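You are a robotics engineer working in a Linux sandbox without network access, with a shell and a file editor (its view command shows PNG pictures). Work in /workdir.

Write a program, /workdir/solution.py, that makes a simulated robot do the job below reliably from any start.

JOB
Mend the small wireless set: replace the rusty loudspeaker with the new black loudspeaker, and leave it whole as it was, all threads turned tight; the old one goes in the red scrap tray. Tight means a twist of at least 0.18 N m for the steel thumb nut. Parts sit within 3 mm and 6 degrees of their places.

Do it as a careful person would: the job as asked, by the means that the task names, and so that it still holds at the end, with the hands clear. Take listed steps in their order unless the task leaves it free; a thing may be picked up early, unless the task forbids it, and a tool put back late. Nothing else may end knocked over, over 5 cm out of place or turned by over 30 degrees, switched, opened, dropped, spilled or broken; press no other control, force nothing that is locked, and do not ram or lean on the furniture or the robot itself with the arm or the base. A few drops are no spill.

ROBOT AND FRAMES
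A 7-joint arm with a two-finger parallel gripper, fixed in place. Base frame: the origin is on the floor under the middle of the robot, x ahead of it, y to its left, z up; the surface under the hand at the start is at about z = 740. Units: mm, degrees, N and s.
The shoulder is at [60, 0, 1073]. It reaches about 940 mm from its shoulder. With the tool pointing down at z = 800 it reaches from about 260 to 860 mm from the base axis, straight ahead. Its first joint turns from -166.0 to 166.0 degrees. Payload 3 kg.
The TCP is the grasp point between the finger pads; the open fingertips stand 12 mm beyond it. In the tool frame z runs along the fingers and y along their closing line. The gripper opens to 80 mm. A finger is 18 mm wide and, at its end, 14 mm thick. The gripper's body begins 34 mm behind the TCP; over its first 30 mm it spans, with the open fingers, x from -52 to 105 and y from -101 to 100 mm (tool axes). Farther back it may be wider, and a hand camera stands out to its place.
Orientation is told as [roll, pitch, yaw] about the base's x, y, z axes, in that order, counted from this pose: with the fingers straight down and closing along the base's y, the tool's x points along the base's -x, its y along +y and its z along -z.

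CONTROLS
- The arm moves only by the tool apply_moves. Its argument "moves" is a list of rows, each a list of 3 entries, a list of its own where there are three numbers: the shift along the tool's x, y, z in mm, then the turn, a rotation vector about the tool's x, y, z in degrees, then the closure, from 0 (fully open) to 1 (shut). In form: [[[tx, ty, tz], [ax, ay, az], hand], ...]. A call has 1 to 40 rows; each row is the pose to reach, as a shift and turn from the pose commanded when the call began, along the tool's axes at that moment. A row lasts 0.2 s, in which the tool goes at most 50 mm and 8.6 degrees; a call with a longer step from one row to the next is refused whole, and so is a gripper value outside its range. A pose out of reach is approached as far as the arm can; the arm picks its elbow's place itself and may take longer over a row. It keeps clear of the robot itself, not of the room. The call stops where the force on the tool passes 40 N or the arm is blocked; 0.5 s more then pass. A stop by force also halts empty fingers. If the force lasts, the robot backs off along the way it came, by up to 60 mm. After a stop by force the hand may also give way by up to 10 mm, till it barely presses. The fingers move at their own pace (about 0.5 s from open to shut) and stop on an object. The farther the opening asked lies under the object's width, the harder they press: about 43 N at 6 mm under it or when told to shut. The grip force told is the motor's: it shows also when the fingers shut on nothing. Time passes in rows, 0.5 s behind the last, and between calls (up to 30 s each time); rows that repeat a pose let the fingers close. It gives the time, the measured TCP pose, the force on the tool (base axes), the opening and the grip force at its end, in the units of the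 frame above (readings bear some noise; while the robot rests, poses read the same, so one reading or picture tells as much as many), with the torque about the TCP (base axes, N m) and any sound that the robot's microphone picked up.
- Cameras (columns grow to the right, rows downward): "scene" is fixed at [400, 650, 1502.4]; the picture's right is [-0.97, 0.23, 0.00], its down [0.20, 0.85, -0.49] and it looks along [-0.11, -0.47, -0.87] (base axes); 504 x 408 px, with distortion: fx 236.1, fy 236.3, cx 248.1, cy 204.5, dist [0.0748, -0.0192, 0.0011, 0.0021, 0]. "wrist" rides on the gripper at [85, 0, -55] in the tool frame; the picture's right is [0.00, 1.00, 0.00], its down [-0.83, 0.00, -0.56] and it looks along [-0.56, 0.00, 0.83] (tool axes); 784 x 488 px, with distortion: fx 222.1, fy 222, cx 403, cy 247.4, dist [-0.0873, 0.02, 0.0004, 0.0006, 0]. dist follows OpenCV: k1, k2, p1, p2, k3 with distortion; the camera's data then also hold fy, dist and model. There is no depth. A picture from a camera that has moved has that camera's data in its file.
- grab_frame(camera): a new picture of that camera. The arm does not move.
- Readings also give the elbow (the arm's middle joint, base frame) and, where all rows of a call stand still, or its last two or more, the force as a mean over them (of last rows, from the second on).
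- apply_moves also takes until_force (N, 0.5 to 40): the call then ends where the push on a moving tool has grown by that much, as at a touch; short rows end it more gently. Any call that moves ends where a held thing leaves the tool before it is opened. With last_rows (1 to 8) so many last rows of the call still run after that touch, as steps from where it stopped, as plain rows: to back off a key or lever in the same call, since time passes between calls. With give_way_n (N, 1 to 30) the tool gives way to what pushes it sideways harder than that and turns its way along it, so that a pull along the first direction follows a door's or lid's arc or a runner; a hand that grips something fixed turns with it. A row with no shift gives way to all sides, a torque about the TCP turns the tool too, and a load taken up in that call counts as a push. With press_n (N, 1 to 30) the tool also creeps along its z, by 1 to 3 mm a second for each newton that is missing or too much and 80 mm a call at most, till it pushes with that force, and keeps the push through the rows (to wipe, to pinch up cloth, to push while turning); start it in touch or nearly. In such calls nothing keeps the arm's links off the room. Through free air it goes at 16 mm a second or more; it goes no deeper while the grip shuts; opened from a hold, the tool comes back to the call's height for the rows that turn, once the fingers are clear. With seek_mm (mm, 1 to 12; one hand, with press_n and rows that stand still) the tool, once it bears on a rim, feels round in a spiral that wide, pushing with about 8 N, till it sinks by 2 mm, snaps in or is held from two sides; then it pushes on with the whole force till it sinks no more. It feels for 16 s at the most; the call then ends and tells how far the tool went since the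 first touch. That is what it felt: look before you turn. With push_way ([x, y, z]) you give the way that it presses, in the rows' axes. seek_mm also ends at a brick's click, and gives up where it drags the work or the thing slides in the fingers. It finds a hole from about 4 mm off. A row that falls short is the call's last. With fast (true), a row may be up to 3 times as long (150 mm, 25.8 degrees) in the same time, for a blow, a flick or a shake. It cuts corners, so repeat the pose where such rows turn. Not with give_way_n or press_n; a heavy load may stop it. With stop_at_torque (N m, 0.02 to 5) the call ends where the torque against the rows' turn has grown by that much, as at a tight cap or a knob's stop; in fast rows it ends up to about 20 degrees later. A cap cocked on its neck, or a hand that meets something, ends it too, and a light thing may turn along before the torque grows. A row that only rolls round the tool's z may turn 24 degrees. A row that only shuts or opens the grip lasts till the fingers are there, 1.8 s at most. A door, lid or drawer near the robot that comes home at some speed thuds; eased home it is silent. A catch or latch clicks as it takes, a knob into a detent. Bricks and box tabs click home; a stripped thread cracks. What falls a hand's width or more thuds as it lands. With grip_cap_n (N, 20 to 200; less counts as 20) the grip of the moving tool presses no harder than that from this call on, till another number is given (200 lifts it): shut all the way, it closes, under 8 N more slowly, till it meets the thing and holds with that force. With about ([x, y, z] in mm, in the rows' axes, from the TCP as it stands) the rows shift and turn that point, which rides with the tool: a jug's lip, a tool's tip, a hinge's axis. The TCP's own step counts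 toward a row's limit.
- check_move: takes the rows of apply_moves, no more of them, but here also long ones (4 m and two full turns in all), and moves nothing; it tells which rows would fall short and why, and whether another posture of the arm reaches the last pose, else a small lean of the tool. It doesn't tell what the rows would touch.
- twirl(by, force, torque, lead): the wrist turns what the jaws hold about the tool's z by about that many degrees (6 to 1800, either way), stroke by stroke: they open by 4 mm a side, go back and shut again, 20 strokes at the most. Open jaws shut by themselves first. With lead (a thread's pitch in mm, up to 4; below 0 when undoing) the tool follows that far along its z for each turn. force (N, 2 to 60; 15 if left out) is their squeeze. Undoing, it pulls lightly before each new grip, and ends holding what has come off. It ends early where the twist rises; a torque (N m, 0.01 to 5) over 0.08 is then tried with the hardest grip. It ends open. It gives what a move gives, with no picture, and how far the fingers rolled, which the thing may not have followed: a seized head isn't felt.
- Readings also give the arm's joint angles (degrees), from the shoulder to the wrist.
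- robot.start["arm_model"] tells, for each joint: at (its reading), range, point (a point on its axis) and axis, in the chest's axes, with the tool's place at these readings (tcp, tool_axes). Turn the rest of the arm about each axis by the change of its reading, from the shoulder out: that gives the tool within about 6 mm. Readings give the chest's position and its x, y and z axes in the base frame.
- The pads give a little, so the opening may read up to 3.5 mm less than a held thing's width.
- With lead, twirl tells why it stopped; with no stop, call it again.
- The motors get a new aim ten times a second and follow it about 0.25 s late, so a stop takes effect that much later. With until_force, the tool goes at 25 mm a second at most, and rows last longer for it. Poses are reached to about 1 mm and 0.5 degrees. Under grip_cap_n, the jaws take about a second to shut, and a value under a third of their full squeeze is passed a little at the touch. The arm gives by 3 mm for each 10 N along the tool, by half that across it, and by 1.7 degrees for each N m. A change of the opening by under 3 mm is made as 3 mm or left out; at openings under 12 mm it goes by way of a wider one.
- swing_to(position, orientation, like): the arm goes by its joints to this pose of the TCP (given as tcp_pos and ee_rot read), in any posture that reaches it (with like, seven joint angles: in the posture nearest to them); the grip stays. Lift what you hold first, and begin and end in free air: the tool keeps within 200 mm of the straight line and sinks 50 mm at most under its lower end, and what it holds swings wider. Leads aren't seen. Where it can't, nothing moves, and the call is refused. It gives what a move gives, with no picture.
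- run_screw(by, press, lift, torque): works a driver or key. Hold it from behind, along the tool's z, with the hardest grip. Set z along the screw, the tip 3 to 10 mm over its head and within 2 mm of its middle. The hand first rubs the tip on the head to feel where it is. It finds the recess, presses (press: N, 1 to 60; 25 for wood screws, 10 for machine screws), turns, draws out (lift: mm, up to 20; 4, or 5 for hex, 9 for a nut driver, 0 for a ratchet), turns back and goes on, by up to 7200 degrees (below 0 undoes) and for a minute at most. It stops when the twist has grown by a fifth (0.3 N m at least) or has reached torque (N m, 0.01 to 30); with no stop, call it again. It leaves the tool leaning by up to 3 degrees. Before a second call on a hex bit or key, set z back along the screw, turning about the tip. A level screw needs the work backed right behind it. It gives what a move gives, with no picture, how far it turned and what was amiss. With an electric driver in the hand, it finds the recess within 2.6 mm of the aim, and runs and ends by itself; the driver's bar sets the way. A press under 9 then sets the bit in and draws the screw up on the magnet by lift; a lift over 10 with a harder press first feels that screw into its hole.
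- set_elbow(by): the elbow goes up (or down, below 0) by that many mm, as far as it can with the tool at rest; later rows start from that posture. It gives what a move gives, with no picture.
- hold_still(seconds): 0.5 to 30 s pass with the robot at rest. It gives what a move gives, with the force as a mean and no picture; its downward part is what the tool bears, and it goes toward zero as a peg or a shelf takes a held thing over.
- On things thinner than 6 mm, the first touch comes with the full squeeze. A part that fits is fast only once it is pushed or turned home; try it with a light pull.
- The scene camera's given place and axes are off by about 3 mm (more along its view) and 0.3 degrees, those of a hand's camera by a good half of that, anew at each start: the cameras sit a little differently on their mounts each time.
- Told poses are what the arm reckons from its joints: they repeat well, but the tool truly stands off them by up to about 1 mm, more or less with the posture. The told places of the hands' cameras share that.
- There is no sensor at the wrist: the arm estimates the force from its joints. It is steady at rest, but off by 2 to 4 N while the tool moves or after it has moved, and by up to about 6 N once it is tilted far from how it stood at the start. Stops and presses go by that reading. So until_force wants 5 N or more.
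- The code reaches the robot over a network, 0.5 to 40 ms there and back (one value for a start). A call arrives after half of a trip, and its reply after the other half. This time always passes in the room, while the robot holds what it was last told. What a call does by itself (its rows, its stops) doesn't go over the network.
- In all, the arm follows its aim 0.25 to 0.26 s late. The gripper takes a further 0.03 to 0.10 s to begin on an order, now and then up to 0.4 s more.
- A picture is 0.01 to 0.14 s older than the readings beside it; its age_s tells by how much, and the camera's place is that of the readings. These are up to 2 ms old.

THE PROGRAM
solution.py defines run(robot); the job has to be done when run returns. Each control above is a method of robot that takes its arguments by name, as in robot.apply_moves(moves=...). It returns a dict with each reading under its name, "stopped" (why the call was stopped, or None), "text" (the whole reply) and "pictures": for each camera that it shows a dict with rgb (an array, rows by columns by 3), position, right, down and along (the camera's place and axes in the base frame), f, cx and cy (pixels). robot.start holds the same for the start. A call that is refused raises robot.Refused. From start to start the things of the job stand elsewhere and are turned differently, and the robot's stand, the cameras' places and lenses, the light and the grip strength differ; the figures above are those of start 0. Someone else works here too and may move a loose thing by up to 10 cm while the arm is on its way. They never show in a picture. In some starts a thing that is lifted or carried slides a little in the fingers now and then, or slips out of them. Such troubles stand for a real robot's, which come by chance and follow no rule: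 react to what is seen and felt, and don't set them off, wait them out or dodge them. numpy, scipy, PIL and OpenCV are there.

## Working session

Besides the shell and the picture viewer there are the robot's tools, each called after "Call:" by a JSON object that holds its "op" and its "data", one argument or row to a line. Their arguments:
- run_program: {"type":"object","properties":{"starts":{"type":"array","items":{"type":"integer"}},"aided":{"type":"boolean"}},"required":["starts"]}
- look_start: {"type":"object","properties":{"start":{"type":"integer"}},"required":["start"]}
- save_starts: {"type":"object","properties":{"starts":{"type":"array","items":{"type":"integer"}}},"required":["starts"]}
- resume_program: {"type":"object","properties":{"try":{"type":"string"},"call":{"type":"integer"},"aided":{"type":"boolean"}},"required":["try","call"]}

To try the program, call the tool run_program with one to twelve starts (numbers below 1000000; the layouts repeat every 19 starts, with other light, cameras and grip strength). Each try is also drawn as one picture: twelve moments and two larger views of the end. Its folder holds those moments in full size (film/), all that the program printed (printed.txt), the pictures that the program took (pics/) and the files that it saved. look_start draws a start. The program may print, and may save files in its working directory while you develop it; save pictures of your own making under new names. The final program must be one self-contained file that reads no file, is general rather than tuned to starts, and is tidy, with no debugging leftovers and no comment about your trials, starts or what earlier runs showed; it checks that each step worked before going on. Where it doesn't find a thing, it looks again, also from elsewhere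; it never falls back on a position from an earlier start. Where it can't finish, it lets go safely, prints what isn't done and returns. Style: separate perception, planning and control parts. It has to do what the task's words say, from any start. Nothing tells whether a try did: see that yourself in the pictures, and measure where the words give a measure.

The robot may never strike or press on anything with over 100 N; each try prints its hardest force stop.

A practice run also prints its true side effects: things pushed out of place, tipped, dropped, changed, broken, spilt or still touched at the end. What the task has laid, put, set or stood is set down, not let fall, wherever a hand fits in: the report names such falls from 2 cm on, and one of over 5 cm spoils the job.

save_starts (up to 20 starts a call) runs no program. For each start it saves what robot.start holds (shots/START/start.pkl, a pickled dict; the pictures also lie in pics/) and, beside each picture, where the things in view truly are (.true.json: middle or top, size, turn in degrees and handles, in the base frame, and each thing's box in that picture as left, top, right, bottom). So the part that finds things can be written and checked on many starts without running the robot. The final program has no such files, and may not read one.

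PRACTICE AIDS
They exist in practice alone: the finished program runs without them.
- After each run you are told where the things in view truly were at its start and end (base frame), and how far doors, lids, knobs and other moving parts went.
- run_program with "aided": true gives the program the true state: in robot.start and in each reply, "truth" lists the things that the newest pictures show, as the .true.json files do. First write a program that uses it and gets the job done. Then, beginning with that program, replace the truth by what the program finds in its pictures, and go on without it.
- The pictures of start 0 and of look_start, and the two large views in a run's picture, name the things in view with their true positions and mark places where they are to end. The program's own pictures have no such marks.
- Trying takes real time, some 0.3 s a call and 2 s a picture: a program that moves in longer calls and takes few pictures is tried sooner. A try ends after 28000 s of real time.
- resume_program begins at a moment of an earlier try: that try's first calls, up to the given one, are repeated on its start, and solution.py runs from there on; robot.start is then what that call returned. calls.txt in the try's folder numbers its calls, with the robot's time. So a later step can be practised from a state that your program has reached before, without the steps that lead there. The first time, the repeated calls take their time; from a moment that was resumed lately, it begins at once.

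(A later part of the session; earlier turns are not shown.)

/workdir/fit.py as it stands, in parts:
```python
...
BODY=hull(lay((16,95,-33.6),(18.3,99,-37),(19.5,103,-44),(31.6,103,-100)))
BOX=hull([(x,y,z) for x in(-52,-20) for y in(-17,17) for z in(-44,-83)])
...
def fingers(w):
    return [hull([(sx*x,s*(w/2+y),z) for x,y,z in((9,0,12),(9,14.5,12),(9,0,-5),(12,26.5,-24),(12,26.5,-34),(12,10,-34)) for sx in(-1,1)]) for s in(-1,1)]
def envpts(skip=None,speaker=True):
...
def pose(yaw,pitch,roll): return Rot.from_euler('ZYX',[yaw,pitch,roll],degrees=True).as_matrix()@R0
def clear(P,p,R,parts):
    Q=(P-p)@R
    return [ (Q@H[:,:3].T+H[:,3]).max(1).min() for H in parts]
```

View /workdir/v/a.png

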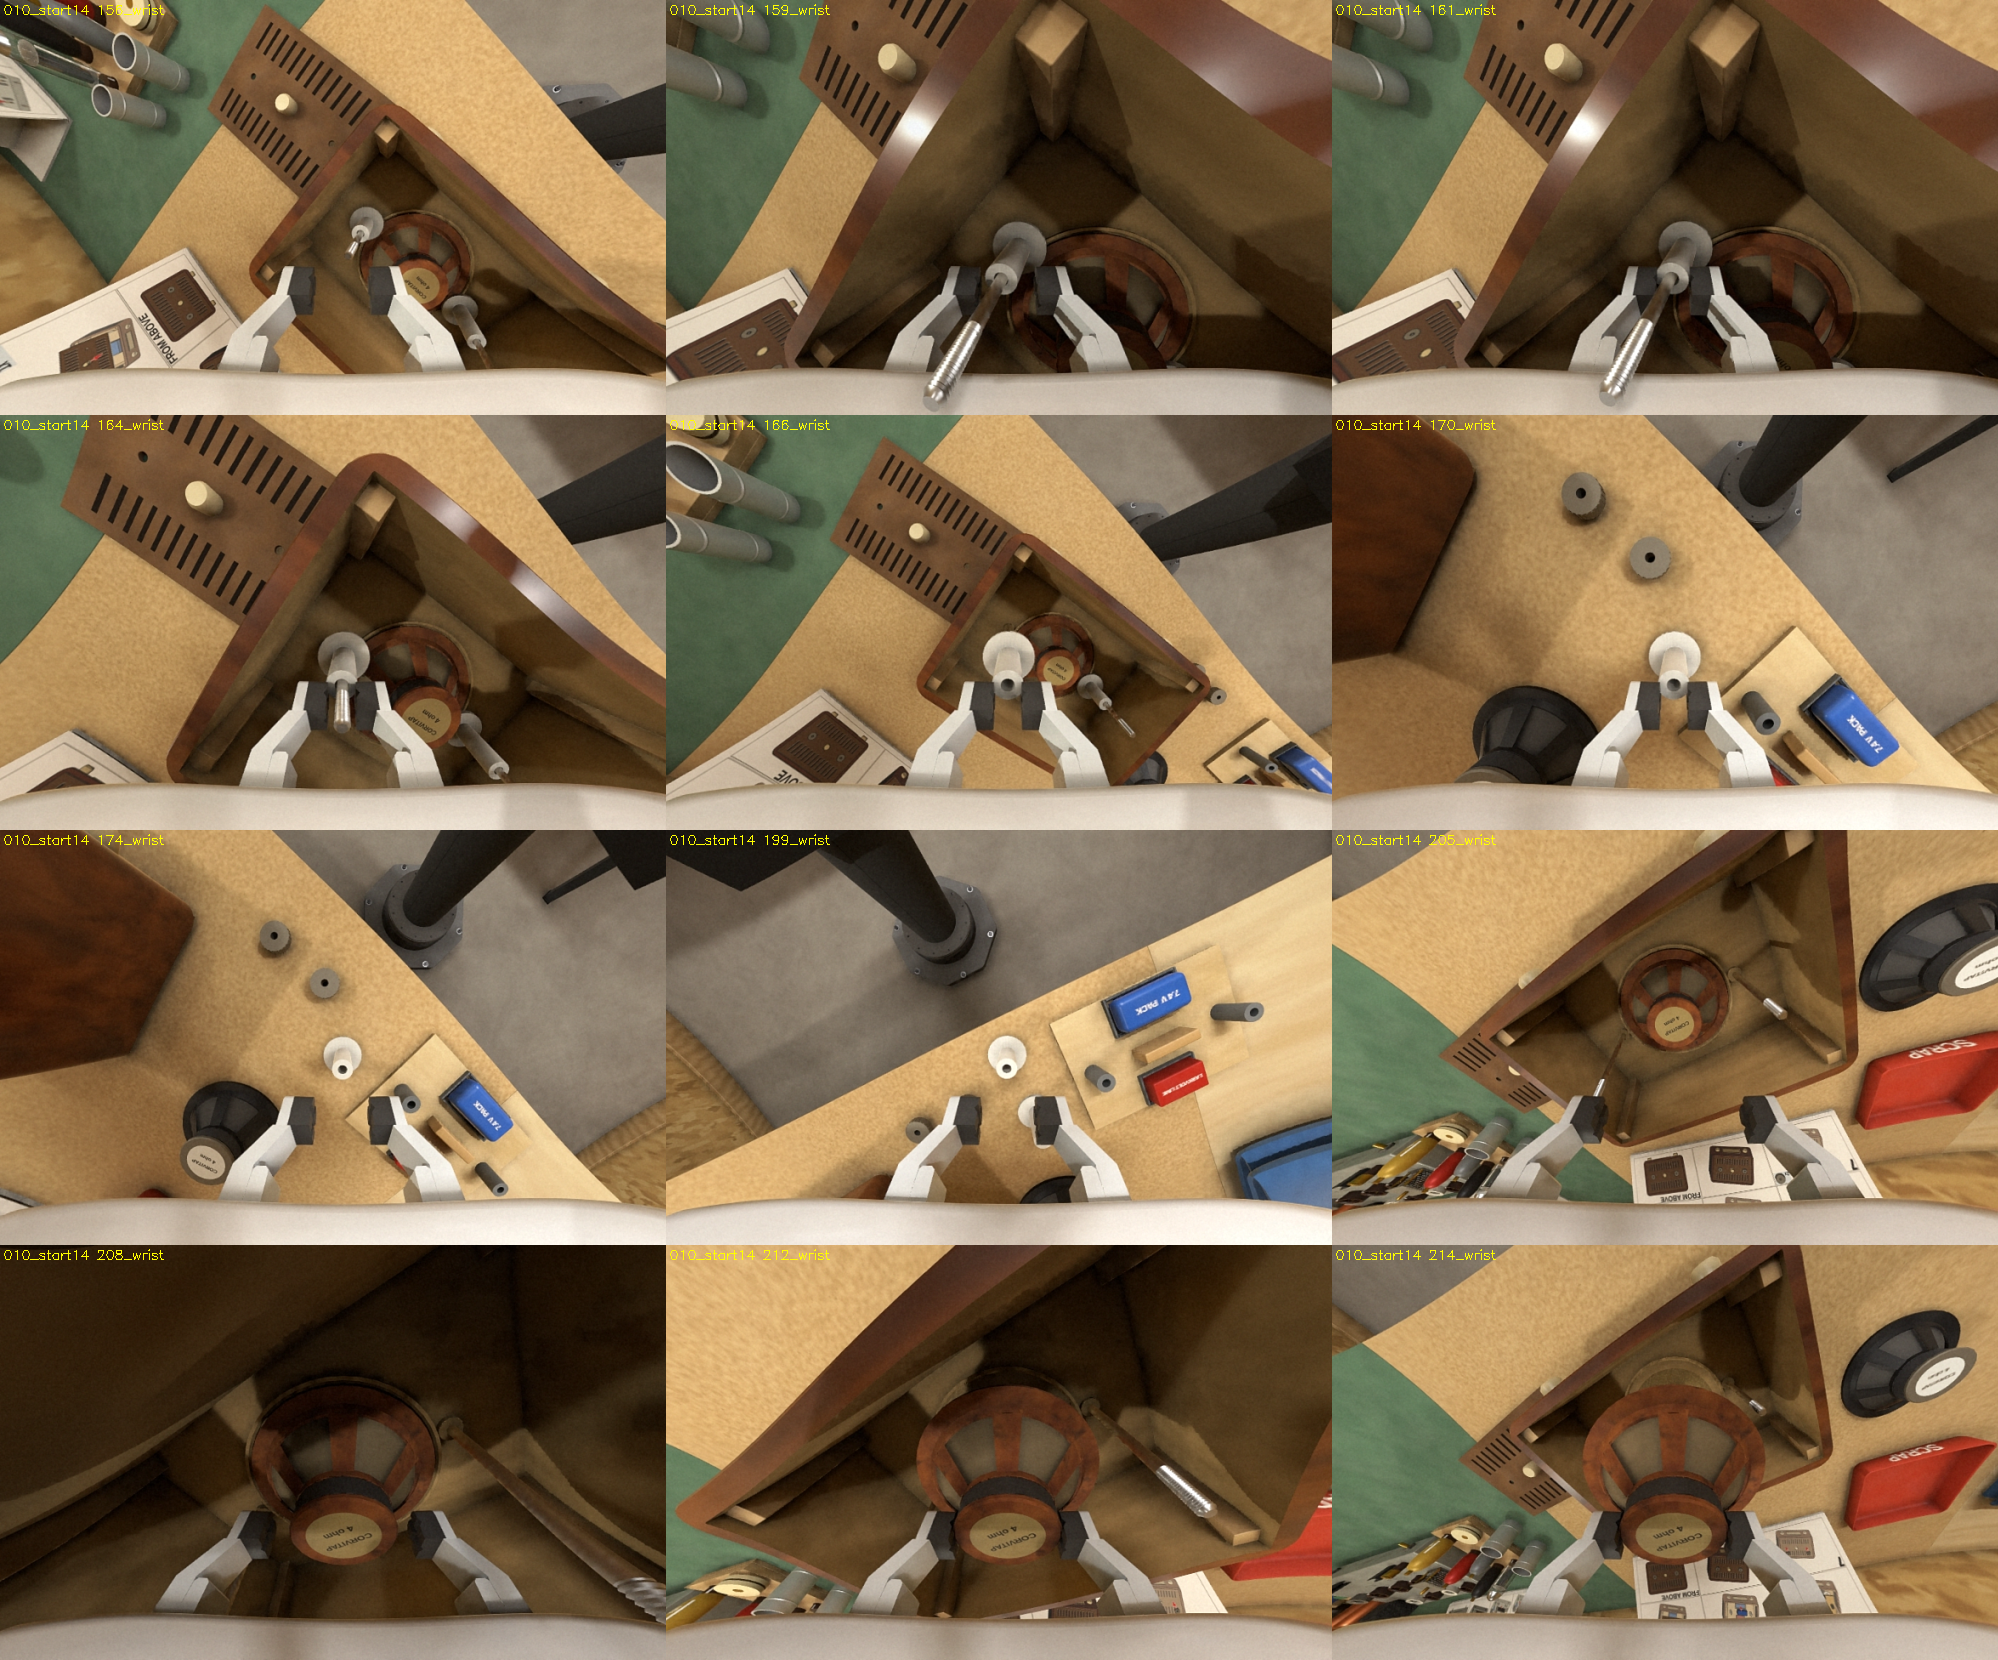

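```bash
cd /workdir; cat > fit1.py <<'E'
from fit import *
W,S,M=envpts(); F=fingers(26); WM=np.vstack([W,M])
def place(yaw,pitch,roll,xg,L):
    R=pose(yaw,pitch,roll)
    up=R.T@np.array([0,0,1.]); G=np.array([xg,0,12.])+up*L/2; G[1]=0
    return np.array([72,0,802-L/2])-R@G,R
for roll in(0,4,6,8,10,12,15):
  for xg in (0,2.5,5):
    best=None
    for yaw in range(-132,-116,2):
        for pitch in np.arange(14,34,1.):
            p,R=place(yaw,pitch,roll,xg,7)
            s=clear(S,p,R,[BODY])[0]
            if s>=2: break
        w=min(clear(WM,p,R,[BODY,BOX]))
        if best is None or w>best[0]: best=(w,yaw,pitch,s)
    print('roll',roll,'xg',xg,'rim clearance at L=7: %.1f yaw %d pitch %d stud %.1f'%best)
E
python3 fit1.py
```

```text
roll 0 xg 0 rim clearance at L=7: -9.8 yaw -124 pitch 26 stud 2.1
roll 0 xg 2.5 rim clearance at L=7: -9.8 yaw -126 pitch 24 stud 2.6
roll 0 xg 5 rim clearance at L=7: -9.1 yaw -128 pitch 21 stud 2.4
roll 4 xg 0 rim clearance at L=7: -5.8 yaw -126 pitch 26 stud 2.1
roll 4 xg 2.5 rim clearance at L=7: -5.5 yaw -128 pitch 24 stud 2.7
roll 4 xg 5 rim clearance at L=7: -4.7 yaw -128 pitch 21 stud 2.4
roll 6 xg 0 rim clearance at L=7: -3.5 yaw -126 pitch 26 stud 2.2
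roll 6 xg 2.5 rim clearance at L=7: -3.3 yaw -128 pitch 24 stud 2.7
roll 6 xg 5 rim clearance at L=7: -2.3 yaw -128 pitch 21 stud 2.4
roll 8 xg 0 rim clearance at L=7: -1.2 yaw -126 pitch 26 stud 2.3
roll 8 xg 2.5 rim clearance at L=7: -0.8 yaw -126 pitch 24 stud 2.7
roll 8 xg 5 rim clearance at L=7: 0.2 yaw -126 pitch 21 stud 2.5
roll 10 xg 0 rim clearance at L=7: 1.2 yaw -124 pitch 26 stud 2.4
roll 10 xg 2.5 rim clearance at L=7: 1.5 yaw -124 pitch 24 stud 2.8
roll 10 xg 5 rim clearance at L=7: 2.5 yaw -124 pitch 21 stud 2.5
roll 12 xg 0 rim clearance at L=7: 3.6 yaw -124 pitch 26 stud 2.6
roll 12 xg 2.5 rim clearance at L=7: 4.6 yaw -124 pitch 23 stud 2.0
roll 12 xg 5 rim clearance at L=7: 5.1 yaw -124 pitch 21 stud 2.6
roll 15 xg 0 rim clearance at L=7: 7.8 yaw -122 pitch 25 stud 2.0
roll 15 xg 2.5 rim clearance at L=7: 8.2 yaw -122 pitch 23 stud 2.3
roll 15 xg 5 rim clearance at L=7: 8.7 yaw -122 pitch 21 stud 2.7
```

```bash
cd /workdir; ls; cat lib0.py; cat geo.py; ls runs; ls runs/010_start14
```

```text
ex1.py
ex2.py
fit.py
fit1.py
fit2.py
geo.py
lib0.py
mont.py
pics
runs
shots
solution.py
start0
t1.py
t2.py
v
import numpy as np, cv2, json, time, pickle
from scipy.spatial.transform import Rotation as Rot
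np.set_printoptions(suppress=True, precision=2, linewidth=200)
R0=np.diag([-1.,1,-1])
def rot_of(rpy): return Rot.from_euler('xyz',rpy,degrees=True).as_matrix()@R0
def rpy_of(R): return Rot.from_matrix(R@R0.T).as_euler('xyz',degrees=True)
def down(yaw,pitch=0): return Rot.from_euler('z',yaw,degrees=True).as_matrix()@Rot.from_euler('y',pitch,degrees=True).as_matrix()@R0
class Arm:
    def __init__(s,robot):
        s.r=robot; s.last=robot.start; s.hand=0.0; s.sync(); s.n=0
        if s.last['grip_width']<75: s.hand=1.0
    def sync(s):
        s.p=np.array(s.last['tcp_pos'],float); s.R=rot_of(s.last['ee_rot'])
    @property
    def pos(s): return np.array(s.last['tcp_pos'],float)
    def log(s,tag):
        l=s.last
        print(tag,'t',l['t'],l['tcp_pos'],l['ee_rot'],'F',l['wrist_force'],'T',l['wrist_torque'],'w',l['grip_width'],l['finger_force'],'J',l['joint angles'],'STOP' if l['stopped'] else '',l['stopped'] or '')
    def go(s,p=None,R=None,hand=None,step=40,astep=8,hold=0,tag='go',**kw):
        p=s.p if p is None else np.array(p,float); R=s.R if R is None else R
        if hand is not None: s.hand=hand
        while True:
            d=s.R.T@(p-s.p); a=Rot.from_matrix(s.R.T@R).as_rotvec(degrees=True)
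            n=int(max(1,np.ceil(np.linalg.norm(d)/step),np.ceil(np.linalg.norm(a)/astep)))
            m=min(n,40-hold)
            rows=[[list(d*(i+1)/n),list(a*(i+1)/n),s.hand] for i in range(m)]
            rows+=[rows[-1]]*hold
            s.last=s.r.apply_moves(moves=rows,**kw); s.log(tag)
            if s.last['stopped']: s.sync(); return s.last
            s.p=s.p+s.R@(d*m/n); s.R=s.R@Rot.from_rotvec(a*m/n,degrees=True).as_matrix()
            if m==n: return s.last
    def pic(s,cam='wrist',name=None):
        r=s.r.grab_frame(camera=cam); c=r['pictures'][cam]
        if name: pickle.dump(r,open(name+'.pkl','wb'))
        return r
def find(truth,name): return [t for t in truth if t['name']==name and 'centre' in t]
def show(r):
    for t in r['truth']:
        if not any(w in t['name'] for w in ('shirt','valve','drum')) and 'tray' not in t['name'] and 'leaflet' not in t['name']: print('   ',t['name'],[v for k,v in t.items() if k not in('box','name')])
def yaw_of(R): return rpy_of(R)[2]
def roll(a,deg,dz=0,hold=0,step=24,**kw):
    n=int(np.ceil(abs(deg)/step))
    rows=[[[0,0,dz*(i+1)/n],[0,0,deg*(i+1)/n],a.hand] for i in range(n)]
    rows+=[rows[-1]]*hold
    a.last=a.r.apply_moves(moves=rows,**kw); a.log('roll')
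    if a.last['stopped']: a.sync(); return a.last
    a.p=a.p+a.R@np.array([0,0,dz]); a.R=a.R@Rot.from_rotvec([0,0,deg],degrees=True).as_matrix()
    return a.last
def grip(a,w,**kw):
    a.hand=float(np.clip(1-w/80,0,1)); a.last=a.r.apply_moves(moves=[[[0,0,0],[0,0,0],a.hand]],**kw); a.log('grip'); return a.last
def pose(yaw,pitch=0,roll=0): return rot_of([roll,pitch,yaw])
def settle(a,p,R,n=3,tol=0.35):
    for i in range(n):
        e=np.array(p)-a.pos
        if np.linalg.norm(e)<tol: break
        a.p=a.pos.copy(); a.go(p,R,tag='fix')
import numpy as np, cv2, json
np.set_printoptions(suppress=True, precision=2, linewidth=200)
class Cam:
        c=json.load(open(path[:-4]+'.json')); s.im=cv2.imread(path)
        s.p=np.array(c['position']); R=np.array([c['right'],c['down'],c['along']]); u,_,v=np.linalg.svd(R); s.R=u@v
        s.K=np.array([[c['f'],0,c['cx']],[0,c['fy'],c['cy']],[0,0,1]]); s.d=np.array(c['dist'],float)
    def ray(s,u,v):
        x,y=cv2.undistortPointsIter(np.array([[[u,v]]],float),s.K,s.d,None,None,(3,50,1e-9))[0,0]
        r=s.R.T@[x,y,1]; return r/np.linalg.norm(r)
    def on(s,u,v,z):
        r=s.ray(u,v); return s.p+r*(z-s.p[2])/r[2]
    def proj(s,P):
        P=np.asarray(P,float); q=(P-s.p)@s.R.T; z=np.maximum(q[...,2],1e-3); x=q[...,0]/z; y=q[...,1]/z
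        r2=x*x+y*y; k1,k2,p1,p2,k3=s.d; g=1+k1*r2+k2*r2**2+k3*r2**3
        return np.stack([s.K[0,0]*(x*g+2*p1*x*y+p2*(r2+2*x*x))+s.K[0,2], s.K[1,1]*(y*g+p1*(r2+2*y*y)+2*p2*x*y)+s.K[1,2]],-1)
    def ortho(s,c,yaw,z,hw,hh,sc):
        a=np.radians(yaw); ex=np.array([np.cos(a),np.sin(a),0]); ey=np.array([-np.sin(a),np.cos(a),0])
        X,Y=np.meshgrid(np.arange(-hw*sc,hw*sc+1)/sc,-np.arange(-hh*sc,hh*sc+1)/sc)
        P=np.array([c[0],c[1],z])+X[...,None]*ex+Y[...,None]*ey
        uv=s.proj(P).astype(np.float32); return cv2.remap(s.im,uv[...,0],uv[...,1],cv2.INTER_CUBIC)
def tri(obs):
    A=np.zeros((3,3)); b=np.zeros(3)
    for c,u,v in obs:
        r=c.ray(u,v); M=np.eye(3)-np.outer(r,r); A+=M; b+=M@c.p
    P=np.linalg.solve(A,b); return P,[np.round(c.proj(P)-[u,v],1) for c,u,v in obs]
def local(P,c,yaw):
    a=np.radians(yaw); d=np.array(P[:2])-c[:2]
    return np.array([d[0]*np.cos(a)+d[1]*np.sin(a),-d[0]*np.sin(a)+d[1]*np.cos(a),P[2]])
002_start14
003_start14
004_start14
005_start14
006_start14
007_start14
008_start14
009_start14
010_start14
calls.txt
film
film.png
pics
printed.txt
solution.py
```

```bash
cd /workdir; cat ex2.py; cat fit.py; cat fit2.py; cat mont.py
```

```text
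def run(robot):
    a=Arm(robot)
    C=np.array([659.6,-212]); Y=np.radians(-81); U=np.array([np.cos(Y),np.sin(Y)])
    G=np.array([2.4,0,12.]); Z=np.array([0,0,1.])
    for S,yaw,rl,spot in((C+72*U,44,-15,[560,90]),(C-72*U,-26,15,[490,90])):
        R=pose(yaw,25,rl); R1=pose(yaw,25,0); g=np.array([*S,793.])
        a.go([*S,910],hand=1-28/80)
        a.go(g+Z*85-R@G,R); settle(a,g+Z*85-R@G,R); a.pic()
        a.go(g+Z*25-R@G,R,step=10,until_force=6)
        a.go(g-R@G,R,step=4,until_force=6); print('want',g-R@G); a.pic()
        grip(a,0); show(a.pic())
        a.go(g+Z*12-R@G,R,step=4,until_force=10)
        a.go(g+Z*30-R1@G,R1,step=4,astep=3,until_force=10); show(a.pic())
        a.go(g+Z*120-R1@G,R1,step=15); show(a.pic())
        g=np.array([*spot,779.])
        a.go(g+Z*135-R1@G,R1)
        a.go(g+Z*10-R1@G,R1); show(a.pic())
        a.go(g-Z*6-R1@G,R1,until_force=5)
        grip(a,28); a.go(a.p+Z*50); show(a.pic()); a.go(a.p+Z*80)
    R=pose(-21,2)
    a.go([*C,900],R,hand=0.1); settle(a,[*C,900],R); a.pic()
    a.go([*C,850],R)
    a.go([*C,799],R,step=5,until_force=6); a.pic()
    grip(a,0)
    a.go([*C,840],R,step=8,until_force=12); show(a.pic())
    a.go([*C,930],R,hold=2); show(a.pic())
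import numpy as np
from scipy.spatial import ConvexHull
from scipy.spatial.transform import Rotation as Rot
from scipy.optimize import differential_evolution, minimize
np.set_printoptions(suppress=True, precision=1, linewidth=200)
def hull(P): 
    e=ConvexHull(np.array(P,float)).equations; return np.unique(np.round(e,5),axis=0)
def lay(*L): return [(sx*x,sy*y,z) for x,y,z in L for sx in(-1,1) for sy in(-1,1)]
BODY=hull(lay((16,95,-33.6),(18.3,99,-37),(19.5,103,-44),(31.6,103,-100)))
BOX=hull([(x,y,z) for x in(-52,-20) for y in(-17,17) for z in(-44,-83)])
CAM=hull([(x,y,z) for x,z in((90,-47),(70,-60),(107,-70),(89,-82)) for y in(-17,17)])
STALK=hull([(x,y,z) for x,z in((20,-92),(20,-106),(80,-62),(80,-76)) for y in(-7,7)])
WR=hull([(45*np.cos(a),45*np.sin(a),z) for a in np.arange(12)*np.pi/6 for z in(-100,-200)])
def fingers(w):
    return [hull([(sx*x,s*(w/2+y),z) for x,y,z in((9,0,12),(9,14.5,12),(9,0,-5),(12,26.5,-24),(12,26.5,-34),(12,10,-34)) for sx in(-1,1)]) for s in(-1,1)]
def envpts(skip=None,speaker=True):
    P=[]
    for z in(841,830,815,800,785):
        for x in np.arange(-114,115,2): P+=[(x,79.5,z),(x,-79.5,z)]
        for y in np.arange(-79,80,2): P+=[(114.5,y,z),(-114.5,y,z)]
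    for x in np.arange(-124,125,2): P+=[(x,90,841),(x,-90,841)]
    for y in np.arange(-90,91,2): P+=[(124.5,y,841),(-124.5,y,841)]
    for sx in(-1,1):
        for sy in(-1,1):
            for z in np.arange(836,780,-4): P+=[(sx*104,sy*69,z),(sx*114,sy*69,z),(sx*104,sy*79,z)]
    W=np.array(P,float); S=[]
    A=np.arange(8)*np.pi/4
    for sx in(-1,1):
        for z in np.arange(856,802,-3): S+=[(sx*72+3*np.cos(a),3*np.sin(a),z) for a in A]
    M=[]
    if speaker:
        M+=[(r*np.cos(a),r*np.sin(a),798) for r in(28,14) for a in np.arange(24)*np.pi/12]
        M+=[(-72+8*np.cos(a),8*np.sin(a),802) for a in A]
    return W,np.array(S),np.array(M).reshape(-1,3)
R0=np.diag([-1.,1,-1])
def pose(yaw,pitch,roll): return Rot.from_euler('ZYX',[yaw,pitch,roll],degrees=True).as_matrix()@R0
def clear(P,p,R,parts):
    Q=(P-p)@R
    return [ (Q@H[:,:3].T+H[:,3]).max(1).min() for H in parts]
from fit import *
W,S,M=envpts(speaker=False); F=fingers(72); E=np.vstack([W,S])
print(np.arange(50,90,4))
for L in (10,13):
 for pitch in(0,5,10,15,20,25):
  row=[]
  for yaw in range(50,90,4):
    R=pose(yaw,pitch,0); p=np.array([0,0,798.-L])-R@np.array([0,0,12.])*1
    p[:2]=-(R@np.array([0,0,5.]))[:2]
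    row.append(min(clear(E,p,R,[BODY,BOX,CAM,STALK]+F)))
  print(L,pitch,p,np.array(row))
import sys,cv2,numpy as np
# mont.py out cols scale [--rot] [--crop x0,y0,x1,y1] files
a=sys.argv[1:]; out=a[0]; cols=int(a[1]); sc=float(a[2]); a=a[3:]
rot=False; crop=None
if a[0]=='--rot': rot=True; a=a[1:]
if a[0]=='--crop': crop=list(map(int,a[1].split(','))); a=a[2:]
ims=[]
for f in a:
    im=cv2.imread(f)
    if crop: im=im[crop[1]:crop[3],crop[0]:crop[2]]
    if rot: im=im[::-1,::-1]
    im=cv2.resize(im,None,fx=sc,fy=sc,interpolation=cv2.INTER_CUBIC if sc>1 else cv2.INTER_AREA)
    p=f.split('/'); cv2.putText(im,(p[1] if len(p)>2 else '')+' '+p[-1][:-4],(3,14),0,0.45,(0,255,255),1); ims.append(im)
H=max(i.shape[0] for i in ims); W=max(i.shape[1] for i in ims)
ims=[cv2.copyMakeBorder(i,0,H-i.shape[0],0,W-i.shape[1],0) for i in ims]
while len(ims)%cols: ims.append(ims[0]*0)
cv2.imwrite(out,np.vstack([np.hstack(ims[r:r+cols]) for r in range(0,len(ims),cols)]))
```

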